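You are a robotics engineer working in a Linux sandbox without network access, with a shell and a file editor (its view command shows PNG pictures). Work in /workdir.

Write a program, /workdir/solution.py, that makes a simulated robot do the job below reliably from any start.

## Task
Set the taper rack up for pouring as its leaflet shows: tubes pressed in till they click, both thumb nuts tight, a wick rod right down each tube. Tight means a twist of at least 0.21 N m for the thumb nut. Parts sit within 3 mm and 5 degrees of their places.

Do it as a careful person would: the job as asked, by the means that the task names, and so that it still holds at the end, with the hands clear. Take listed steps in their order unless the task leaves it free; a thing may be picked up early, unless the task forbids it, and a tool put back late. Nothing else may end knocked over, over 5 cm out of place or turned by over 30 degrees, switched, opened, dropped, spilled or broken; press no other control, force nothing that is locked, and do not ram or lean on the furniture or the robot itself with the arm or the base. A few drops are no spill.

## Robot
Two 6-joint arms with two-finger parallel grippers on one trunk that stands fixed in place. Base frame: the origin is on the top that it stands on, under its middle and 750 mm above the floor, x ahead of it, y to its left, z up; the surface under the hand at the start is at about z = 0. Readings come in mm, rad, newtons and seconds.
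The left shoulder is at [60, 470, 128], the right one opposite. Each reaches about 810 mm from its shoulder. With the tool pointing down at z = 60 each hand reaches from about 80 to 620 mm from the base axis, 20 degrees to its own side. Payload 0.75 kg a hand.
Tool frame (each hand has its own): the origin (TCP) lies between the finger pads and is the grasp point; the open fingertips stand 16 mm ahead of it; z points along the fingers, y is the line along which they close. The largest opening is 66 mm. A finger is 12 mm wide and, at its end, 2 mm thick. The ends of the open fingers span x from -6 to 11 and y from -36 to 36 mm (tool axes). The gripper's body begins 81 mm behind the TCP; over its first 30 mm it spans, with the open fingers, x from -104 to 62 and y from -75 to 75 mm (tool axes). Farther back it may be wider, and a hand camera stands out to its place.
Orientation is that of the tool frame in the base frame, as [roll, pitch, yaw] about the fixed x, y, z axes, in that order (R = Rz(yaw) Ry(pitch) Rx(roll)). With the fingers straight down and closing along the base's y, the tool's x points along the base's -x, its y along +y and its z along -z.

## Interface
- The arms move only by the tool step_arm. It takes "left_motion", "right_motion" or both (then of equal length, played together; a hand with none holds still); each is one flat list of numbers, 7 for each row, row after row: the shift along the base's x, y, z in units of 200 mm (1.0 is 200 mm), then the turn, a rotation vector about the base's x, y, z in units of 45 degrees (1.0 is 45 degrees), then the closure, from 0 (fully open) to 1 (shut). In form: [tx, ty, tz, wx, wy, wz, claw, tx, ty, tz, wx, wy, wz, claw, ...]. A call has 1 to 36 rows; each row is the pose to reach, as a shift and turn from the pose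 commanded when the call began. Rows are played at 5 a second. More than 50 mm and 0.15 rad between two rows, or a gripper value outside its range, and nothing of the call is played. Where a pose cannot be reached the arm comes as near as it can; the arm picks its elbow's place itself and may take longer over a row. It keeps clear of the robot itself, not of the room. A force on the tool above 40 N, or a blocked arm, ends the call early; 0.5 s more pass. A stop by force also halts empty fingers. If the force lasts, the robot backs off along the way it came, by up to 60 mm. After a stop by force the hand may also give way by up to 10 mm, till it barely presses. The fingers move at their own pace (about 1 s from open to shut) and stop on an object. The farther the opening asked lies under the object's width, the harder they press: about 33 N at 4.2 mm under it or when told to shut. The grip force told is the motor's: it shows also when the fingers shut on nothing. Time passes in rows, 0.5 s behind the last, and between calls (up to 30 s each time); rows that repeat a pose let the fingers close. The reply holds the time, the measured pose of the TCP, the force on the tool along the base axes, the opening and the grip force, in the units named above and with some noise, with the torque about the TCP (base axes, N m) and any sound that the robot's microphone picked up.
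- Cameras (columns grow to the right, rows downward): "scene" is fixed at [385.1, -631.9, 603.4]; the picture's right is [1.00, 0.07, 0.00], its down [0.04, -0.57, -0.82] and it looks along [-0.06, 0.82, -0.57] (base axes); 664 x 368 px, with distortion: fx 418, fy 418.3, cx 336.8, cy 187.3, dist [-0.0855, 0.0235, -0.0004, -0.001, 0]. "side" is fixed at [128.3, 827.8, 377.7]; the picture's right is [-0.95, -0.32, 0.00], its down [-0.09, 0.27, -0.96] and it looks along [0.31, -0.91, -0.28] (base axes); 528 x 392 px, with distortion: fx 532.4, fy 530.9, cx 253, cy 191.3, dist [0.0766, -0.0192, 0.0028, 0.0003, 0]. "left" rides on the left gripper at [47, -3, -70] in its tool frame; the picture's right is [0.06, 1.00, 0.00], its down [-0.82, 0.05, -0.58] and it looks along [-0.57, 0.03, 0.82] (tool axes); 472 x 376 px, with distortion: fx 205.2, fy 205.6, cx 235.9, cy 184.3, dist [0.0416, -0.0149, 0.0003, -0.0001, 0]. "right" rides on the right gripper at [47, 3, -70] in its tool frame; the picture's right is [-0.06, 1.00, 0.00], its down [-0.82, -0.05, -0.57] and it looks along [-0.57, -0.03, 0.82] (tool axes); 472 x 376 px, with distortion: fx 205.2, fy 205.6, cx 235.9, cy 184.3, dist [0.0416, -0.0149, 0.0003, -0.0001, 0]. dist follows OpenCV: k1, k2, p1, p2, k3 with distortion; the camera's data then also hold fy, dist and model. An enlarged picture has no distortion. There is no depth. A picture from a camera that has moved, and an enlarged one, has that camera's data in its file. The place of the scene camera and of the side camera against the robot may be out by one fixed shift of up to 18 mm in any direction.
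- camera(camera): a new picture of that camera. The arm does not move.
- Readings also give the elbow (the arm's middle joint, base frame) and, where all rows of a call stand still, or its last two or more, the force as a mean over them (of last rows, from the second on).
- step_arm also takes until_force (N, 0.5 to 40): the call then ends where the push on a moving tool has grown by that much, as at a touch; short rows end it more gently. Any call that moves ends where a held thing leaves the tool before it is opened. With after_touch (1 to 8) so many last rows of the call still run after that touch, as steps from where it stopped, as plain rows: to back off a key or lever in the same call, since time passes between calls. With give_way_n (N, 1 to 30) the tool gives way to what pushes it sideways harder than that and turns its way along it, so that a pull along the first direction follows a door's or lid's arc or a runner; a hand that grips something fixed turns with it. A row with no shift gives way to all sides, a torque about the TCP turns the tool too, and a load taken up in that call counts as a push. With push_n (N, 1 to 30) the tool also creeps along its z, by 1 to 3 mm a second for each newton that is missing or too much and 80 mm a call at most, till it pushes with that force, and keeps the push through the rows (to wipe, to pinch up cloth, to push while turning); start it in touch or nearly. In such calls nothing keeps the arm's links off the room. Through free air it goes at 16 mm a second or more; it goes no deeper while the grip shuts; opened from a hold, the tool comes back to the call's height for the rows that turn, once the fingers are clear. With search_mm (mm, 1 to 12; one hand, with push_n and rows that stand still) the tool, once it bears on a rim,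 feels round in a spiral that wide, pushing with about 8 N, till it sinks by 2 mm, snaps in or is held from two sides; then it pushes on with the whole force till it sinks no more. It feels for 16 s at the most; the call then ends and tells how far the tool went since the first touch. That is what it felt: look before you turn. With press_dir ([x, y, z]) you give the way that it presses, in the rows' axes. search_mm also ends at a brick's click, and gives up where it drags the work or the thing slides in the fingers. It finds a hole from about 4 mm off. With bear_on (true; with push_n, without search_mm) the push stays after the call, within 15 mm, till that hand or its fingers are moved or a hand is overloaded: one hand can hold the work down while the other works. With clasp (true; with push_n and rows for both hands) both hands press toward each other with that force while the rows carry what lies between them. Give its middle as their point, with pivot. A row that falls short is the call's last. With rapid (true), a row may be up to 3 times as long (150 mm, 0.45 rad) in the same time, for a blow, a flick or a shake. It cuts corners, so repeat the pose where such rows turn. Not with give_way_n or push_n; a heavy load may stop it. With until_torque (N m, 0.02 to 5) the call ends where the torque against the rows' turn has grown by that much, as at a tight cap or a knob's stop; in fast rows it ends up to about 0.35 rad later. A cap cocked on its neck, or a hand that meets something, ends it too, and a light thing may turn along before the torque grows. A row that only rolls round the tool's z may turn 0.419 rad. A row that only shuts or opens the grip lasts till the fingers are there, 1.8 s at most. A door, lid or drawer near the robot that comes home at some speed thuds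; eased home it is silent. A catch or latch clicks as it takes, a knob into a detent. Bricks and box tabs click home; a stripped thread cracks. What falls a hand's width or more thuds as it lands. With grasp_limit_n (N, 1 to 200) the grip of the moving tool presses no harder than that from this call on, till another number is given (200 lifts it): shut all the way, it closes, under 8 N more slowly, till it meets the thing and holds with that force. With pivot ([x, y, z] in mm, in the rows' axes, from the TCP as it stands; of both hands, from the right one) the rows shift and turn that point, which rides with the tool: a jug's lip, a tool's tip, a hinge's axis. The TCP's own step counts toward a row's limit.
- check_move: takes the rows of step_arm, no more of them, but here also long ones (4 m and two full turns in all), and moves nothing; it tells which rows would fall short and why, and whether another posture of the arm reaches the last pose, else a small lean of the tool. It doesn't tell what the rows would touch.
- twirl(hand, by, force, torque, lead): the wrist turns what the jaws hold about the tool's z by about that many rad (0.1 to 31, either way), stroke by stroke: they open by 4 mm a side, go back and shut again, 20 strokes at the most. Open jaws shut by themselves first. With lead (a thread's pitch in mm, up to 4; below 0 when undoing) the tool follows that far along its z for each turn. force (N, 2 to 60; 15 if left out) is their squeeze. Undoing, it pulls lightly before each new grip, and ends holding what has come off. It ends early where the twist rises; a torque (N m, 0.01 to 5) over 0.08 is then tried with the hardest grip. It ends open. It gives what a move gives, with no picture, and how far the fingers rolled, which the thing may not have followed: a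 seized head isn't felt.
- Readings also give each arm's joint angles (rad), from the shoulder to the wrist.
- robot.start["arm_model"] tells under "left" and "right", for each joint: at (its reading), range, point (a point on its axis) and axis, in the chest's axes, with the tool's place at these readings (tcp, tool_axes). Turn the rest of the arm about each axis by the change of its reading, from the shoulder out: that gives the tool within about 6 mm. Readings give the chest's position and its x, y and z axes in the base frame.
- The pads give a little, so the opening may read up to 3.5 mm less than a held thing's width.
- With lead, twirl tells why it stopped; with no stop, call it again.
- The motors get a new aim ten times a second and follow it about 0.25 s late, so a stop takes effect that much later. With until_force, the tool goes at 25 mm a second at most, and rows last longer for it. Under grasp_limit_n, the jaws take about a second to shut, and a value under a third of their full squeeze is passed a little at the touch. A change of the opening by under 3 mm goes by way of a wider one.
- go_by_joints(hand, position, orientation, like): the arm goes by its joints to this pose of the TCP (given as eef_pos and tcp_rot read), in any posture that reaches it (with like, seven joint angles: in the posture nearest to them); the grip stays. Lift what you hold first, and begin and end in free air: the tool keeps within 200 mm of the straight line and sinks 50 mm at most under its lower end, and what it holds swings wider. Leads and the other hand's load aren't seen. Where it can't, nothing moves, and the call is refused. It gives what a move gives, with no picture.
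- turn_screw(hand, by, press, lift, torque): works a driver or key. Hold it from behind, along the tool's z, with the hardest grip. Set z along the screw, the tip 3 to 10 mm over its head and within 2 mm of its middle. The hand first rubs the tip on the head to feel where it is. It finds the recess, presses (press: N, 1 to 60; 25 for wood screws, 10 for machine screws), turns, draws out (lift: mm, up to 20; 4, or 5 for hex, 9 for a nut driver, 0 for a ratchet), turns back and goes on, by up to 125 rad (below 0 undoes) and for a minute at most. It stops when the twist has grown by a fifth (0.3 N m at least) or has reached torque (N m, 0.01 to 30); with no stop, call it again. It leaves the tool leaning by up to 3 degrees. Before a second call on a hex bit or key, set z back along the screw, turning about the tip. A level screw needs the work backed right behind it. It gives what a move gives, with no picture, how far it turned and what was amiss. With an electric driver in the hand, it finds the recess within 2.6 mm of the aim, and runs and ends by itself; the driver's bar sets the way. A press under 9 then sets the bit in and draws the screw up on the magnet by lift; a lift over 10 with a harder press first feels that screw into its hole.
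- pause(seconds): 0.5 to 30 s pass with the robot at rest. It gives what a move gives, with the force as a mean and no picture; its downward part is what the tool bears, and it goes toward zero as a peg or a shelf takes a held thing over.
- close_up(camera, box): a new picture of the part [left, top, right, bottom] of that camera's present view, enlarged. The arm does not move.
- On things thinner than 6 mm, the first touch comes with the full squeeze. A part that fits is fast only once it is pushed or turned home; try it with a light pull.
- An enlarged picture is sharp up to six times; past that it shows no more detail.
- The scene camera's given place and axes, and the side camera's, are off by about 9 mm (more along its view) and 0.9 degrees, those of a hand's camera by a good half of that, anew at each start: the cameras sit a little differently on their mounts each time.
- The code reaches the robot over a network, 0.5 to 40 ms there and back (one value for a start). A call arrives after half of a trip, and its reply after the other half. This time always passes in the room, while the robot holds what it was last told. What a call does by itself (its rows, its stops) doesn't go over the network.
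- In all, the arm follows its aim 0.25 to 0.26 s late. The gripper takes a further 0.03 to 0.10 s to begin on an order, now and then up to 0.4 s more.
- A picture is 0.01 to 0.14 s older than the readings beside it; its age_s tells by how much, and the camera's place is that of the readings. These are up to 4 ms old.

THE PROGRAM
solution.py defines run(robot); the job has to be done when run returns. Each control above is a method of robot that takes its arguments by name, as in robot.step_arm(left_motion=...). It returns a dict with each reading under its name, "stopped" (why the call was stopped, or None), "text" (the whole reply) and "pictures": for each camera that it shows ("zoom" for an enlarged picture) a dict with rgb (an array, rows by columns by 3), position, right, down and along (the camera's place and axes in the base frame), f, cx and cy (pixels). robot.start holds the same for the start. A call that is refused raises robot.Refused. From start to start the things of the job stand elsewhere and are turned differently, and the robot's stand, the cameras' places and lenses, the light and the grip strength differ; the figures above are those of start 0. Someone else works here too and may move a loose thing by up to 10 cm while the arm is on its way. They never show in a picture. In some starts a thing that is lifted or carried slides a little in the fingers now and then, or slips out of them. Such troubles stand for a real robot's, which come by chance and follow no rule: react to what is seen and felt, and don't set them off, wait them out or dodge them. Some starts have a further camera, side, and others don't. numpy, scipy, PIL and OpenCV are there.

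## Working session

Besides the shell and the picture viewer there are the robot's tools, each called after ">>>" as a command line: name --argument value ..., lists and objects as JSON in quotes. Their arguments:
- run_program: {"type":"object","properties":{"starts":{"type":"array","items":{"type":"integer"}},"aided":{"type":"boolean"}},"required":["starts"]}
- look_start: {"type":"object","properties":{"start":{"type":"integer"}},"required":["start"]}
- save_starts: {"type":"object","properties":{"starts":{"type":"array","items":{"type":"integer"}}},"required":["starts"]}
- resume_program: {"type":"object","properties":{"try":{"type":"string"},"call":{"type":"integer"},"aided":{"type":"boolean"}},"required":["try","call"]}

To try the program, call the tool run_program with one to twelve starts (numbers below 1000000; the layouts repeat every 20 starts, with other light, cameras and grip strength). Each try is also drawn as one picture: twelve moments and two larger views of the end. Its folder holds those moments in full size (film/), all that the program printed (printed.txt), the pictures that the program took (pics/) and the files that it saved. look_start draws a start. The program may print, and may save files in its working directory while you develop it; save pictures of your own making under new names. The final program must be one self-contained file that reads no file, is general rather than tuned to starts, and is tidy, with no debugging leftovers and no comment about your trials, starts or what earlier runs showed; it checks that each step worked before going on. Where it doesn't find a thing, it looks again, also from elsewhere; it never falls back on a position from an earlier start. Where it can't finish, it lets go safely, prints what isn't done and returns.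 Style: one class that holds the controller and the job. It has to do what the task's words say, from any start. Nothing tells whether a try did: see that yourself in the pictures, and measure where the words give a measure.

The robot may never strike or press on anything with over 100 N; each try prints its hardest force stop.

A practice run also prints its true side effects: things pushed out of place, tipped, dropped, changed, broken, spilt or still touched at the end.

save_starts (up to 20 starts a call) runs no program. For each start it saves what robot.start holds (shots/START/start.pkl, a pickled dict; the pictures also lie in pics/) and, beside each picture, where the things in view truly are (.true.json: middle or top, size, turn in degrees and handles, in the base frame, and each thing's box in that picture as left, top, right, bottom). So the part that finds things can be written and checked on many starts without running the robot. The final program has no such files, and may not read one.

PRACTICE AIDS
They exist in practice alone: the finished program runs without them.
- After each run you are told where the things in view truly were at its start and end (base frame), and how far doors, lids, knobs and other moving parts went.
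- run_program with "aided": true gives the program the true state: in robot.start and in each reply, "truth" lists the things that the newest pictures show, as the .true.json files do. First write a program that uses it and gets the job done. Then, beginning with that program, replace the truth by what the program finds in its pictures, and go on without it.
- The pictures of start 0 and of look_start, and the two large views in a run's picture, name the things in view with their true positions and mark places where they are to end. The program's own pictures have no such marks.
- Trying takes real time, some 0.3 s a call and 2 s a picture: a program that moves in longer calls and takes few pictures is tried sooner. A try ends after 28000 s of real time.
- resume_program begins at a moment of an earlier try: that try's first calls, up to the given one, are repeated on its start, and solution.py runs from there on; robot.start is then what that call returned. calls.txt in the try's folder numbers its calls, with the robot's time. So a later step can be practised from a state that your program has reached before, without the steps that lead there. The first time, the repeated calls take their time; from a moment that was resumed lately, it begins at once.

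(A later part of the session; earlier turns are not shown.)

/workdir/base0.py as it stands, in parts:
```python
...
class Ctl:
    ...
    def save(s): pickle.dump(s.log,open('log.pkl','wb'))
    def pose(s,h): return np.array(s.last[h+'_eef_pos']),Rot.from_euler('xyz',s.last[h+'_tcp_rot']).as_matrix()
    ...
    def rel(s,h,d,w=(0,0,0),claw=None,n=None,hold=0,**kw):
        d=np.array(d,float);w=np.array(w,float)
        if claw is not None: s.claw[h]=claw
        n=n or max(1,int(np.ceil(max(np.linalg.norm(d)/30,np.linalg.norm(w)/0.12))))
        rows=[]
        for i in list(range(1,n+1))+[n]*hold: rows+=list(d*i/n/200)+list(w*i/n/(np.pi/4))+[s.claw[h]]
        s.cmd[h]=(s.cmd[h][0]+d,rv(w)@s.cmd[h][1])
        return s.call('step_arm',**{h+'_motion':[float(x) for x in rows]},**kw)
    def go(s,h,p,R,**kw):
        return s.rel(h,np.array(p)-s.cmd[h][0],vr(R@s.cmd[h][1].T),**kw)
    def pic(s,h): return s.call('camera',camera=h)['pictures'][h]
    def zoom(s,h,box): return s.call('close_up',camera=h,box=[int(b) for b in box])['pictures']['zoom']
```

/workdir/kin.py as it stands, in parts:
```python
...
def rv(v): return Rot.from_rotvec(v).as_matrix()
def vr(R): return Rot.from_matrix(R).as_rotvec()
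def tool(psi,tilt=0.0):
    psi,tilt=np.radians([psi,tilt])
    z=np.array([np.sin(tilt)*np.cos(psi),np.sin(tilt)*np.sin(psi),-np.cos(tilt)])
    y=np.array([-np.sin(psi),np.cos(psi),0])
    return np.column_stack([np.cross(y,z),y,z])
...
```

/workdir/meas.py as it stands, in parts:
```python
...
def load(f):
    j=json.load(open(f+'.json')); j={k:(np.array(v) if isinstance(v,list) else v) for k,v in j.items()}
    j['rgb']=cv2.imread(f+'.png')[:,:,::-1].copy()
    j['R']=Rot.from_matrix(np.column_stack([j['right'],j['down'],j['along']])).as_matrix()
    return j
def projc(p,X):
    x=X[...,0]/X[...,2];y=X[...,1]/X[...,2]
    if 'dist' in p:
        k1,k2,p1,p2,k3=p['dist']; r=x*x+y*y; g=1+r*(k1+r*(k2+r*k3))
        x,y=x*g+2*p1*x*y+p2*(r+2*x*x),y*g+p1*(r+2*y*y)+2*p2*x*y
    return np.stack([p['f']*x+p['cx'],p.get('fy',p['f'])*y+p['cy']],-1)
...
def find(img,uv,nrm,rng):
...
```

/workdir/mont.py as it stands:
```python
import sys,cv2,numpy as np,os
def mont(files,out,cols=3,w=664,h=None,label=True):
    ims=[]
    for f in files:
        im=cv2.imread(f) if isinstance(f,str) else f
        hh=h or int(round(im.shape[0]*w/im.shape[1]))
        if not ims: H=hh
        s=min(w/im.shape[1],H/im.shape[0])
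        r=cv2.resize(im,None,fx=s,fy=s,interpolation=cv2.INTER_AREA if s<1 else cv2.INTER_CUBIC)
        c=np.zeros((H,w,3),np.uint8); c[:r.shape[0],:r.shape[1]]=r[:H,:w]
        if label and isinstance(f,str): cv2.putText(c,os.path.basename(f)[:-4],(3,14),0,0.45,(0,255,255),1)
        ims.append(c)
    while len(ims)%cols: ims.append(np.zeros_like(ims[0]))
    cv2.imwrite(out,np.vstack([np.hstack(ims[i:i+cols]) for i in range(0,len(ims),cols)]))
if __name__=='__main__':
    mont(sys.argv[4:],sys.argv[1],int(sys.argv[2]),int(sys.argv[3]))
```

View /workdir/pics/m.png

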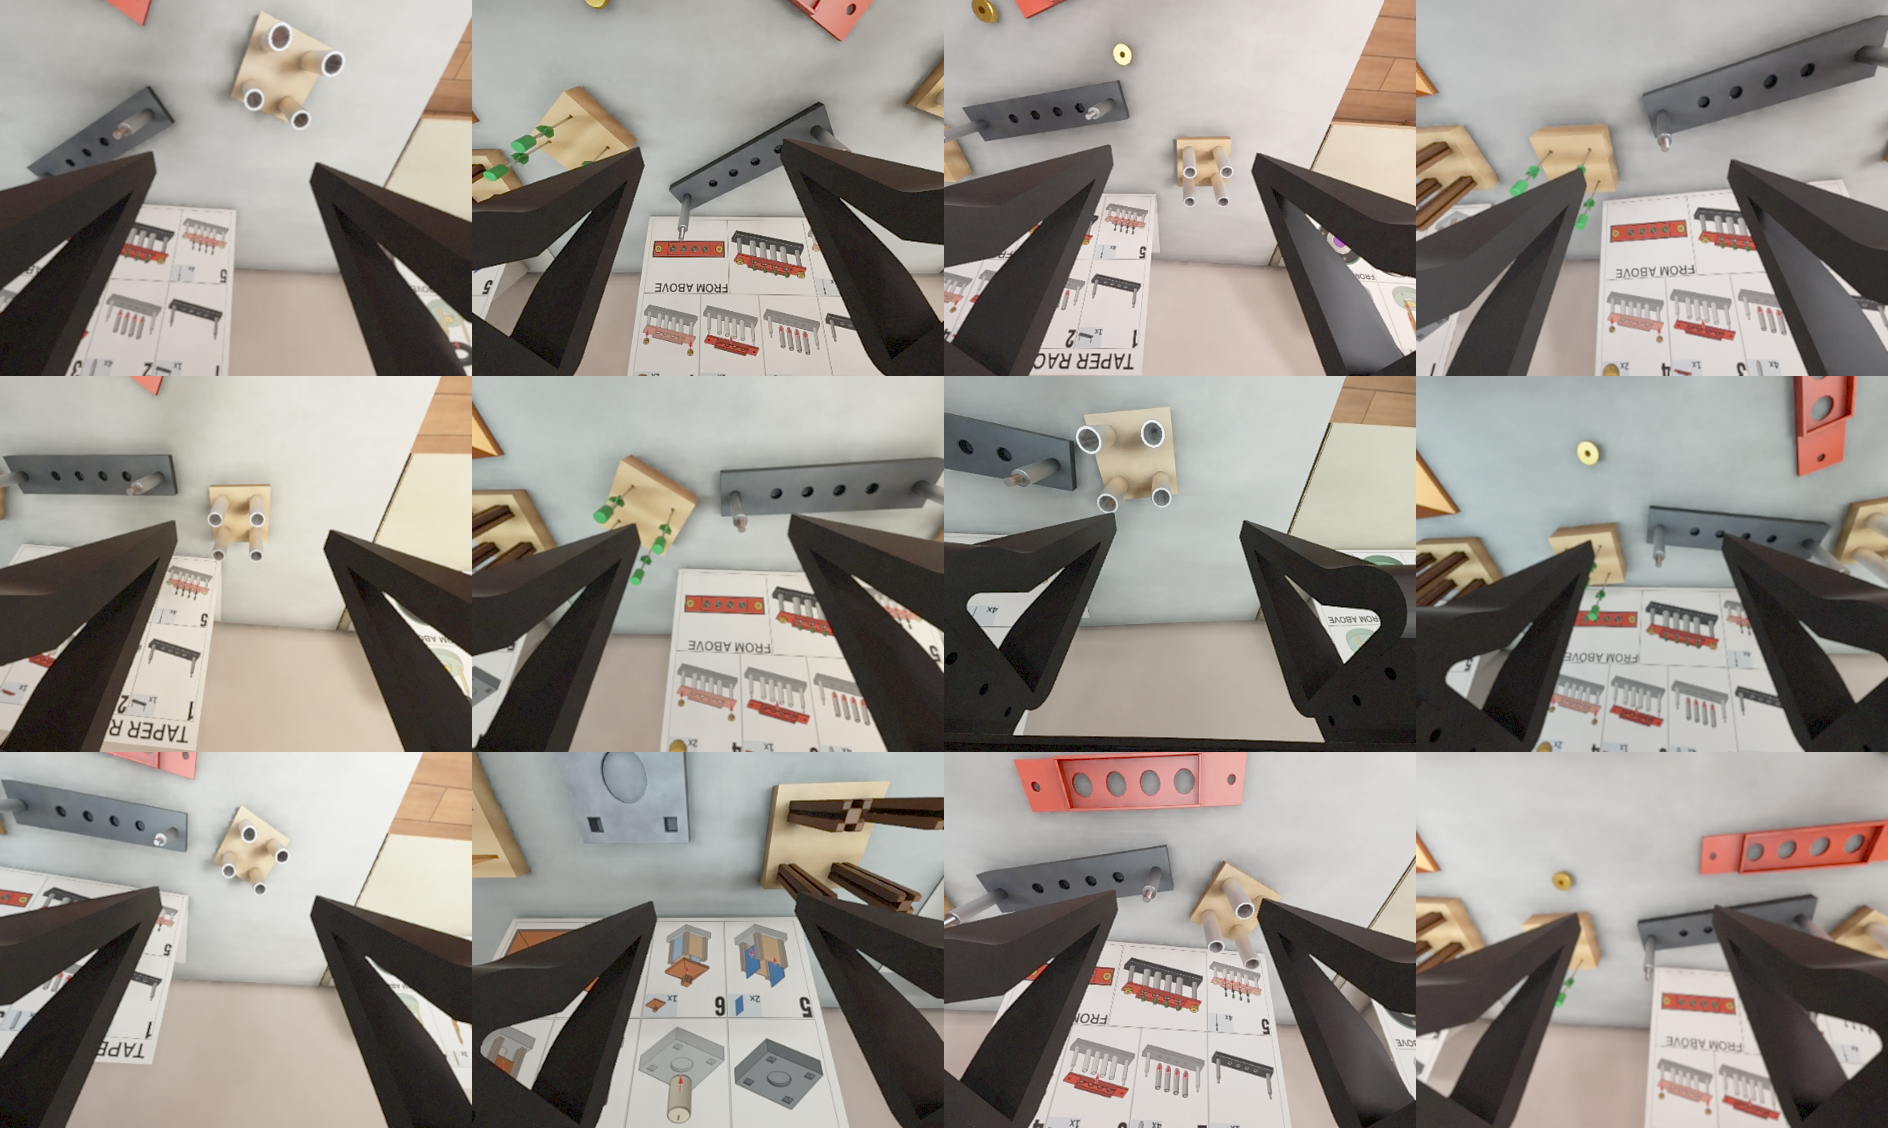

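```bash
cd /workdir; cat >> base0.py <<'E'
    def view(s,h,X,psi,tilt,dist,ang=12):
        R=tool(psi,tilt);a=np.radians(ang)
        p=np.array(X,float)-R@(np.array([47,0,-70])+dist*np.array([-np.sin(a),0,np.cos(a)]))
        if p[2]<s.cmd[h][0][2]-20: s.go(h,[p[0],p[1],s.cmd[h][0][2]],R)
        elif p[2]>s.cmd[h][0][2]+20: s.go(h,[*s.cmd[h][0][:2],p[2]],s.cmd[h][1])
        s.go(h,p,R,hold=1)
        print('view',h,np.round(p),np.round(s.pose(h)[0]-p))
    def shot(s,h,tag,box=None):
        s.n=getattr(s,'n',0)+1
        p=s.pic(h) if box is None else s.zoom(h,box)
        s.pics=getattr(s,'pics',[]); s.pics.append(dict(p,h=h,tag=tag,r={k:v for k,v in s.last.items() if k not in('pictures','text')}))
    def savep(s): pickle.dump(s.pics,open('pics.pkl','wb'))
E
cat kin.py base0.py > solution.py; cat >> solution.py <<'E'
def run(robot):
    c=Ctl(robot)
    T={}
    for t in robot.start['truth']: T.setdefault(t['name'],[]).append(t)
    rack=np.array(T['rack base'][0]['centre'])*[1,1,0]+[0,0,30];tr=np.array(T['pouring trough'][0]['centre'])
    tb=np.mean([t['centre'] for t in T['mould tube']],0);rb=np.mean([t['centre'] for t in T['wick rod']],0)
    Z=[118,0,354,188]
    try:
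        c.go('right',[250,-300,260],tool(20,0))
        c.go('left',[250,300,260],tool(-20,0))
        for h in('left','right'):
            for cl in(0,.33,.66,1):
                c.rel(h,[0,0,0],claw=cl,hold=3); c.shot(h,'fing')
                if cl in(0,.66): c.shot(h,'fing',[118,100,354,288])
            c.rel(h,[0,0,0],claw=0,hold=3)
        c.go('left',[280,100,240],tool(-20,0))
        c.go('right',[220,-60,260],tool(70,65))
        for psi in(-20,-65,-110):
            c.go('left',[280,100,240],tool(psi,0),hold=1); c.shot('right','grip'); c.shot('right','grip',[177,80,295,174])
        c.go('right',[250,-300,260],tool(20,0))
        for psi,tilt,d in((-90,10,260),(-60,15,230),(-30,20,230),(0,20,250),(-120,15,260),(-50,35,230)):
            c.view('left',rack,psi,tilt,d); c.shot('left','rack'); c.shot('left','rack',Z)
        c.view('left',rack,-50,15,240); c.shot('left','rack')
        for d,w in(([0,0,0],[0,0,.1]),([0,0,0],[0,0,-.1]),([0,0,0],[0,0,-.1]),([0,0,0],[0,0,.1]),([12,12,0],[0,0,0]),([-12,-12,0],[0,0,0]),([-12,-12,0],[0,0,0]),([12,12,0],[0,0,0]),([0,0,20],[0,0,0]),([0,0,-20],[0,0,0])):
            c.rel('left',d,w,hold=1); c.shot('left','rack')
        for psi,tilt,d in((-110,0,220),(-60,10,200),(0,10,200),(50,10,220)):
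            c.view('left',tr,psi,tilt,d); c.shot('left','trough'); c.shot('left','trough',Z)
        for psi,tilt,d in((-20,0,220),(30,20,220),(-60,25,200)):
            c.view('left',tb,psi,tilt,d); c.shot('left','tubes'); c.shot('left','tubes',Z)
        c.go('left',[250,350,260],tool(-20,0))
        for psi,tilt,d in((30,0,230),(70,20,200),(0,35,190)):
            c.view('right',rb,psi,tilt,d); c.shot('right','rods'); c.shot('right','rods',Z)
        for psi,tilt,d in((60,30,260),(90,20,270)):
            c.view('right',rack,psi,tilt,d); c.shot('right','rack'); c.shot('right','rack',Z)
        print(time.time()-c.t0)
    finally: c.save(); c.savep()
E
```

```text
(no output)
```

>>> run_program --starts '[0,4]' --aided true

```text
start 0: the program ran to its end; ended at 106 s after 125 calls; force stops 0; side effects: none; picture: runs/004_start0/film.png
truly, at the start (base frame, mm): rack base middle [428.0, 67.0, 59.0], turned -95.0 degrees; wick rod middle [450.0, -219.0, 71.0], turned 111.0 degrees; wick rod middle [430.0, -167.0, 71.0], turned 111.0 degrees; wick rod middle [379.0, -185.0, 71.0], turned 111.0 degrees; wick rod middle [398.0, -238.0, 71.0], turned 111.0 degrees; pouring trough middle [145.0, 189.0, 10.0], turned 70.0 degrees; mould tube middle [478.0, 301.0, 59.0], turned 106.0 degrees; mould tube middle [463.0, 355.0, 59.0], turned 106.0 degrees; mould tube middle [409.0, 340.0, 59.0], turned 106.0 degrees; mould tube middle [424.0, 286.0, 59.0], turned 106.0 degrees; thumb nut middle [318.0, 288.0, 8.0], turned 50.0 degrees; thumb nut middle [286.0, 17.0, 8.0], turned 78.0 degrees; tube block middle [444.0, 321.0, 11.0], turned -74.0 degrees; rod block middle [415.0, -202.0, 20.0], turned -69.0 degrees; taper rack leaflet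 middle [630.0, 198.0, 133.0], turned -87.0 degrees; lantern post middle [410.0, -380.0, 69.0], turned -90.0 degrees
truly, at the end (base frame, mm): rack base middle [428.0, 67.0, 59.0], turned -95.0 degrees; wick rod middle [450.0, -219.0, 71.0], turned 111.0 degrees; wick rod middle [430.0, -167.0, 71.0], turned 111.0 degrees; wick rod middle [379.0, -185.0, 71.0], turned 111.0 degrees; wick rod middle [398.0, -238.0, 71.0], turned 111.0 degrees; pouring trough middle [145.0, 189.0, 10.0], turned 70.0 degrees; mould tube middle [478.0, 301.0, 59.0], turned 106.0 degrees; mould tube middle [463.0, 355.0, 59.0], turned 106.0 degrees; mould tube middle [409.0, 340.0, 59.0], turned 106.0 degrees; mould tube middle [424.0, 286.0, 59.0], turned 106.0 degrees; thumb nut middle [318.0, 288.0, 8.0], turned 50.0 degrees; thumb nut middle [286.0, 17.0, 8.0], turned 78.0 degrees; rod block middle [415.0, -202.0, 20.0], turned -69.0 degrees; taper rack leaflet middle [630.0, 198.0, 133.0], turned -87.0 degrees; tube block middle [444.0, 321.0, 11.0], turned -74.0 degrees; lantern post middle [410.0, -380.0, 69.0], turned -90.0 degrees
view left [428. 106. 210.] [  3.  -0. -15.]
view left [408. 102. 179.] [  0.  -0. -11.]
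view left [381.  94. 175.] [ -0.  -0. -10.]
view left [364.  67. 192.] [-1.  2. -2.]
view left [455. 114. 206.] [-1.  0. -2.]
view left [370. 136. 156.] [-1.  1.  2.]
view left [399. 102. 188.] [-2.  2. -2.]
view left [145. 188. 155.] [0. 1. 5.]
view left [137. 203. 135.] [-1.  1.  5.]
view left [129. 189. 135.] [-0.  4.  1.]
view left [130. 171. 153.] [-1.  2.  1.]
view left [445. 320. 204.] [-3.  1. -2.]
view left [402. 296. 196.] [-0. -0. -4.]
view left [419. 362. 175.] [-2. -1.  3.]
view right [ 414. -203.  226.] [ 0.  0. -4.]
view right [ 401. -238.  191.] [ 0. -2.  2.]
view right [ 354. -202.  170.] [-0. -2.  8.]
view right [379. -18. 186.] [-2. -4.  1.]
view right [428.  -8. 209.] [-1. -2. -2.]
187.47463059425354

start 4: the program ran to its end; ended at 103 s after 125 calls; force stops 0; side effects: none; picture: runs/004_start4/film.png
truly, at the start (base frame, mm): rack base middle [395.0, 77.0, 59.0], turned -99.0 degrees; wick rod middle [453.0, -184.0, 71.0], turned 94.0 degrees; wick rod middle [449.0, -129.0, 71.0], turned 94.0 degrees; wick rod middle [395.0, -130.0, 71.0], turned 94.0 degrees; wick rod middle [397.0, -187.0, 71.0], turned 94.0 degrees; pouring trough middle [186.0, 133.0, 10.0], turned -160.0 degrees; mould tube middle [433.0, 270.0, 59.0], turned 98.0 degrees; mould tube middle [425.0, 325.0, 59.0], turned 98.0 degrees; mould tube middle [369.0, 318.0, 59.0], turned 98.0 degrees; mould tube middle [377.0, 262.0, 59.0], turned 98.0 degrees; thumb nut middle [176.0, 245.0, 8.0], turned 85.0 degrees; thumb nut middle [269.0, -126.0, 8.0], turned -3.0 degrees; tube block middle [401.0, 294.0, 11.0], turned -82.0 degrees; rod block middle [424.0, -157.0, 20.0], turned -86.0 degrees; taper rack leaflet middle [612.0, -32.0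, 133.0], turned -92.0 degrees; lantern post middle [410.0, -380.0, 69.0], turned -90.0 degrees
truly, at the end (base frame, mm): rack base middle [395.0, 77.0, 59.0], turned -99.0 degrees; wick rod middle [453.0, -184.0, 71.0], turned 94.0 degrees; wick rod middle [449.0, -129.0, 71.0], turned 94.0 degrees; wick rod middle [395.0, -130.0, 71.0], turned 94.0 degrees; wick rod middle [397.0, -187.0, 71.0], turned 94.0 degrees; pouring trough middle [186.0, 133.0, 10.0], turned -160.0 degrees; mould tube middle [433.0, 270.0, 59.0], turned 98.0 degrees; mould tube middle [425.0, 325.0, 59.0], turned 98.0 degrees; mould tube middle [369.0, 318.0, 59.0], turned 98.0 degrees; mould tube middle [377.0, 262.0, 59.0], turned 98.0 degrees; thumb nut middle [176.0, 245.0, 8.0], turned 85.0 degrees; thumb nut middle [269.0, -126.0, 8.0], turned -3.0 degrees; rod block middle [424.0, -157.0, 20.0], turned -86.0 degrees; taper rack leaflet middle [612.0, -32.0, 133.0], turned -92.0 degrees; tube block middle [401.0, 294.0, 11.0], turned -82.0 degrees; lantern post middle [410.0, -380.0, 69.0], turned -90.0 degrees
view left [395. 116. 210.] [ 2. -1. -8.]
view left [375. 112. 179.] [ 1. -0. -5.]
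view left [348. 104. 175.] [ 1. -0. -8.]
view left [331.  77. 192.] [-1.  2. -2.]
view left [422. 124. 206.] [-1.  1. -2.]
view left [337. 146. 156.] [-0.  1.  5.]
view left [366. 112. 188.] [-0.  2. -1.]
view left [186. 132. 155.] [-0.  0.  5.]
view left [178. 147. 135.] [1. 1. 5.]
view left [170. 133. 135.] [-0.  4.  1.]
view left [171. 115. 153.] [-1.  3.  0.]
view left [402. 293. 204.] [-2.  1.  1.]
view left [359. 270. 196.] [ 2. -2. -2.]
view left [377. 335. 175.] [-1.  0.  5.]
view right [ 423. -158.  226.] [ 1.  1. -6.]
view right [ 411. -193.  191.] [-1. -1. -1.]
view right [ 363. -158.  170.] [-1. -3.  7.]
view right [346.  -8. 186.] [-3. -2.  1.]
view right [395.   2. 209.] [-2. -1.  1.]
187.42901492118835
```

```bash
cd /workdir; cat >> meas.py <<'E'
def prep(p):
    p['R']=Rot.from_matrix(np.column_stack([p['right'],p['down'],p['along']])).as_matrix(); return p
def pics(run): return [prep(p) for p in pickle.load(open(f'runs/{run}/pics.pkl','rb'))]
def gam(p,g=.5): return (255*(p['rgb'][:,:,::-1]/255.)**g).astype('u1')
E
python3 - <<'E'
import sys;sys.path.insert(0,'/workdir')
from meas import *
from mont import mont
P=pics('004_start4')
ims=[gam(p,.45) for p in P if p['tag']=='grip'][1::2]+[gam(p,.45) for p in P if p['tag']=='fing' and p['h']=='left']
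mont(ims,'pics/m.png',3,640)
print([(p['r']['left_finger_gap'],p['r']['right_finger_gap']) for p in P if p['tag']=='fing'])
E
```

```text
[(65.8, 65.9), (65.8, 65.9), (43.8, 65.9), (21.8, 65.9), (21.8, 65.9), (0.0, 65.9), (66.1, 65.9), (66.1, 65.9), (66.1, 44.1), (66.1, 21.9), (66.1, 21.9), (66.1, 0.0)]
```

View /workdir/pics/m.png

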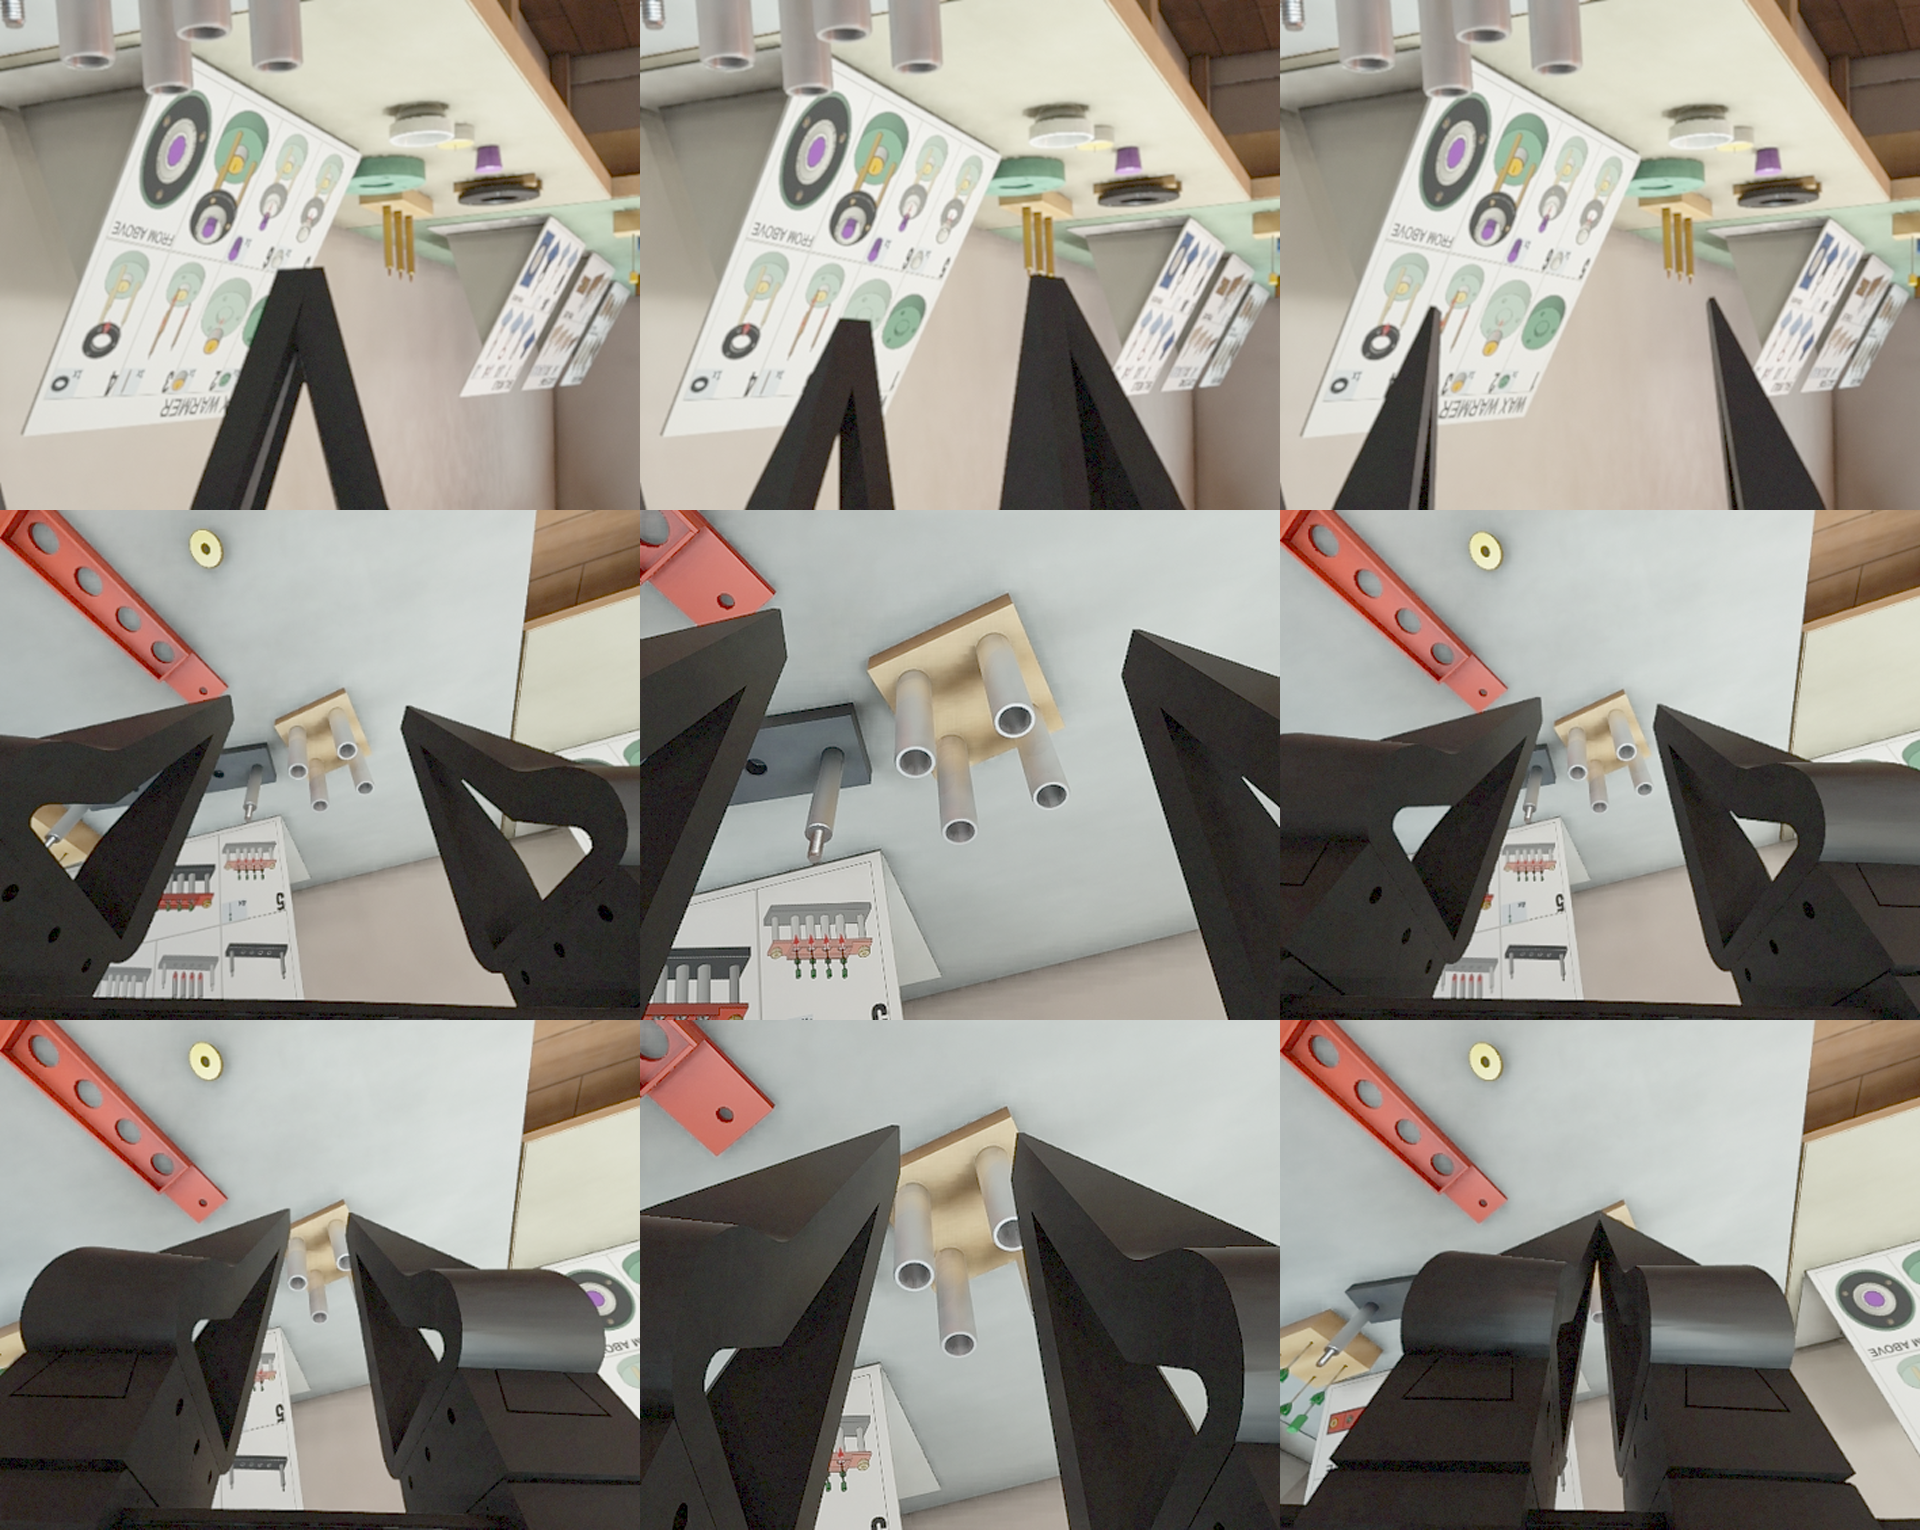

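```bash
cd /workdir; cat > f2.py <<'E'
from meas import *
from mont import mont
from scipy.sparse import lil_matrix
def fing(d,gap):
    P=[];T=[]
    g=gap/2+d['g0']
    for s in(-1,1):
        A=np.array([d['xa'],s*(g+d['t0']),16]);B=np.array([d['xa'],s*g,16]);C=np.array([d['xc'],s*g,16])
        for a,b,n in((A+np.array([d['ka'],s*d['kt'],-1])*40,A,16),(A,B,1),(B,C,5),(C,C+np.array([-d['kc'],s*d['ki'],-1])*65,20)):
            t=(np.arange(n)+.5)/n if n<3 else np.linspace(.12,.88,n) if n==5 else np.linspace(.04,.96,n)
            P.append(a+t[:,None]*(b-a));T.append(np.tile(s*(b-a)/np.linalg.norm(b-a),(n,1)))
    return np.vstack(P),np.vstack(T)
def given(p,r,h):
    Rt=Rot.from_euler('xyz',r[h+'_tcp_rot']).as_matrix()
    return Rt.T@p['R'],Rt.T@(p['position']-r[h+'_eef_pos'])
d=dict(g0=0.,xa=6.,xc=-6.,t0=2.,ka=.27,kt=.3,kc=.27,ki=.0)
views=[]
for run in('004_start0','004_start4'):
    P=pics(run)
    for h in('left','right'):
        ps=[dict(p,gap=p['r'][h+'_finger_gap']) for p in P if p['tag']=='fing' and p['h']==h and p['r'][h+'_finger_gap']>10]
        R,t=given(ps[0],ps[0]['r'],h);views.append(dict(pics=ps,R0=R,t0=t,R=R,t=t,n=run+h))
for s in range(1,20):
    if s==4:continue
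    st=pickle.load(open(f'shots/{s}/start.pkl','rb'))
    for h in('left','right'):
        p=prep(dict(st['pictures'][h],gap=66.));R,t=given(p,st,h);views.append(dict(pics=[p],R0=R,t0=t,R=R,t=t,n=f'{s}{h}'))
def geom(p,d,R,t):
    P,T=fing(d,p['gap']);X=(P-t)@R;uv=projc(p,X);tg=projc(p,X+.1*T@R)-uv;tg/=np.linalg.norm(tg,axis=1)[:,None]
    return X,uv,tg[:,::-1]*[1,-1]
def coarse(v,d):
    p=v['pics'][0];im=cv2.GaussianBlur(np.log(p['rgb'].astype('f4').mean(2)+10),(0,0),2)
    X,uv,nr=geom(p,d,v['R0'],v['t0'])
    G=np.stack(np.meshgrid(np.arange(-15,15,1.),np.arange(-15,15,1.),np.arange(-20,36,2.)),-1).reshape(-1,3)
    U=projc(p,X[None]+G[:,None]).astype('f4')
    rm=lambda U:cv2.remap(im,U[...,0].astype('f4'),U[...,1].astype('f4'),cv2.INTER_LINEAR,borderMode=cv2.BORDER_REPLICATE)
    sc=(rm(U+2*nr)-rm(U-2*nr)).mean(1)
    i=np.abs(sc).argmax();v['R']=v['R0'];v['t']=v['t0']-v['R0']@G[i];return sc[i]
for v in views:coarse(v,d)
free=list(d)
def fit(d,views,free,ranges):
  for rng in ranges:
    obs=[]
    for v in views:
        for p in v['pics']:
            X,uv,nr=geom(p,d,v['R'],v['t']);H,W=p['rgb'].shape[:2]
            k=np.nonzero((uv>4).all(1)&(uv<[W-5,H-5]).all(1))[0]
            dd,g=find(p['rgb'].astype('f4'),uv[k],nr[k],rng*(1 if 'dist' in p else 2));m=g>15
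            obs.append((v,p,k[m],uv[k][m]+dd[m,None]*nr[k][m],nr[k][m]))
    def unpack(x):
        e=dict(d);e.update({k:d[k]+x[i]*(.02 if k[0]=='k' else 1) for i,k in enumerate(free)});x=x[len(free):].reshape(-1,6)
        return e,[(rv(y[:3]/100)@v['R'],v['t']+y[3:]) for v,y in zip(views,x)]
    def res(x,rows=None):
        e,ps=unpack(x);out=[]
        for i,(v,(R,t)) in enumerate(zip(views,ps)):
            o=[((projc(p,(fing(e,p['gap'])[0][k]-t)@R)-uv)*nr).sum(1) for vv,p,k,uv,nr in obs if vv is v]
            o+=[.2*vr(v['R0'].T@R)/.009,.2*((t-v['t0'])@v['R0'])/[3,3,10]]
            out+=o
            if rows is not None:rows+=[i]*sum(map(len,o))
        return np.concatenate(out)
    rows=[];x0=np.zeros(len(free)+6*len(views));res(x0,rows);S=lil_matrix((len(rows),len(x0)));S[:,:len(free)]=1
    for j,i in enumerate(rows):S[j,len(free)+6*i:len(free)+6*i+6]=1
    s=least_squares(res,x0,loss='soft_l1',f_scale=max(.3,rng/6),max_nfev=12,jac_sparsity=S,x_scale='jac',tr_options=dict(maxiter=500,atol=1e-10,btol=1e-10))
    d,ps=unpack(s.x)
    for v,(R,t) in zip(views,ps):v['R'],v['t']=R,t
    print(rng,'med',np.median(np.abs(s.fun)).round(3),{k:round(float(d[k]),3) for k in d},flush=True)
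  return d
d=fit(d,views,free,(8,6))
for v in views:coarse(v,d)
d=fit(d,views,free,(5,3,2,2))
D=np.array([np.r_[(v['t']-v['t0'])@v['R0'],np.degrees(vr(v['R0'].T@v['R']))] for v in views])
for v,x in zip(views,D):print(v['n'],x)
print(D.mean(0),D.std(0))
pickle.dump((d,{v['n']:(v['R'],v['t'],v['R0'],v['t0']) for v in views}),open('fing.pkl','wb'))
ims=[]
for v in views[2:4]:
    for p in v['pics'][:3]:
        im=cv2.resize(gam(p),None,fx=1.4,fy=1.4)
        for u in geom(p,d,v['R'],v['t'])[1]:cv2.circle(im,(int(round(u[0]*1.4+.2)),int(round(u[1]*1.4+.2))),1,(0,255,0),-1)
        ims.append(im)
mont(ims,'pics/m.png',3,661)
E
time python3 f2.py
```

```text
8 med 0.182 {'g0': 0.233, 'xa': 5.711, 'xc': -5.458, 't0': 3.289, 'ka': 0.191, 'kt': 0.422, 'kc': 0.367, 'ki': 0.097}
6 med 0.116 {'g0': -0.002, 'xa': 9.162, 'xc': -0.559, 't0': 2.676, 'ka': 0.194, 'kt': 0.419, 'kc': 0.382, 'ki': 0.104}
5 med 0.099 {'g0': -0.013, 'xa': 8.131, 'xc': -1.713, 't0': 1.933, 'ka': 0.199, 'kt': 0.443, 'kc': 0.366, 'ki': 0.102}
3 med 0.09 {'g0': 0.003, 'xa': 8.264, 'xc': -1.664, 't0': 1.605, 'ka': 0.196, 'kt': 0.452, 'kc': 0.365, 'ki': 0.102}
2 med 0.088 {'g0': 0.005, 'xa': 8.268, 'xc': -1.655, 't0': 1.611, 'ka': 0.196, 'kt': 0.451, 'kc': 0.365, 'ki': 0.102}
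2 med 0.087 {'g0': 0.006, 'xa': 8.276, 'xc': -1.646, 't0': 1.611, 'ka': 0.196, 'kt': 0.451, 'kc': 0.365, 'ki': 0.102}
004_start0left [-3.67 -3.75 11.41  0.27 -0.19  0.39]
004_start0right [ 6.53 -1.77  3.03  0.14  0.13  0.06]
004_start4left [  1.09   4.61 -16.91  -0.23  -0.12  -0.08]
004_start4right [-1.31 -5.47 -9.33  0.1  -0.64 -0.38]
1left [ 0.27 -4.97  9.09  0.4   0.78 -0.56]
1right [-1.53  1.86 -2.1  -0.25  0.27  0.23]
2left [-2.04 -0.78 -0.47  0.37  0.61  0.2 ]
2right [-0.85 -8.08  1.31 -0.14 -0.31  0.1 ]
3left [-6.53 -2.61  4.9  -0.14  0.18 -0.14]
3right [-1.18  1.01  5.42  0.37 -0.25 -0.06]
5left [-0.41  2.19  6.33  0.02 -0.02 -0.03]
5right [-6.74  0.65 -1.45 -0.14 -0.78  0.24]
6left [-2.88  1.92  0.28  0.16 -0.12  0.16]
6right [ 4.48 -3.76 -5.38  0.29 -0.51  0.15]
7left [-0.33  0.4  -0.88 -0.11 -0.05  0.1 ]
7right [ 0.99 -1.92  2.42  0.3  -0.53  0.5 ]
8left [-0.68 -1.48 -1.42 -0.26  0.15 -0.71]
8right [-4.99  2.48  1.56 -0.09 -0.43 -0.2 ]
9left [-1.52 -2.32 -4.15 -0.03  0.33 -0.16]
9right [ 5.99  1.76  3.6  -0.19  0.38  0.43]
10left [-7.12 -2.15  3.48  0.34  0.13 -0.69]
10right [ 3.04  1.43 10.45 -0.26  0.33  0.31]
11left [ 1.83  3.89 -2.5   0.23  0.24  0.21]
11right [-1.15 -2.86  4.32  0.13 -0.22  0.11]
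12left [-1.6  -2.33 -0.64 -0.32  0.59  0.14]
12right [ 2.31  1.68  4.59  0.14 -0.46  0.83]
13left [-2.71  4.64 -4.06 -0.88  0.19  0.19]
13right [-0.23 -0.81  1.68 -0.4   0.75 -0.12]
14left [1.47 0.48 9.28 0.23 0.37 0.18]
14right [-1.72  3.98  0.84 -0.25 -0.75  0.35]
15left [-3.56  0.44 -9.83  0.22  0.28  0.49]
15right [ 1.28  3.21  5.96  0.03 -0.56 -0.22]
16left [-2.25 -2.07  1.03  0.05  0.17  0.13]
16right [1.27 4.66 5.19 0.14 0.36 0.22]
17left [-0.65  1.35 -2.35 -0.06  0.23 -0.28]
17right [ 2.93  3.27 -2.86 -0.11 -0.49 -0.22]
18left [ 2.69  0.47 -1.49 -0.01  1.02  0.14]
18right [ 7.03 -3.09 -2.07 -0.14  0.04  0.31]
19left [-0.35 -3.77  4.64 -0.39  0.32 -0.82]
19right [-0.27 -1.44 10.41  0.12 -0.41  0.38]
[-0.33 -0.23  1.08 -0.01  0.02  0.05] [3.23 3.01 5.71 0.26 0.44 0.34]
real	1m54.119s
user	1m23.038s
sys	0m11.511s
```

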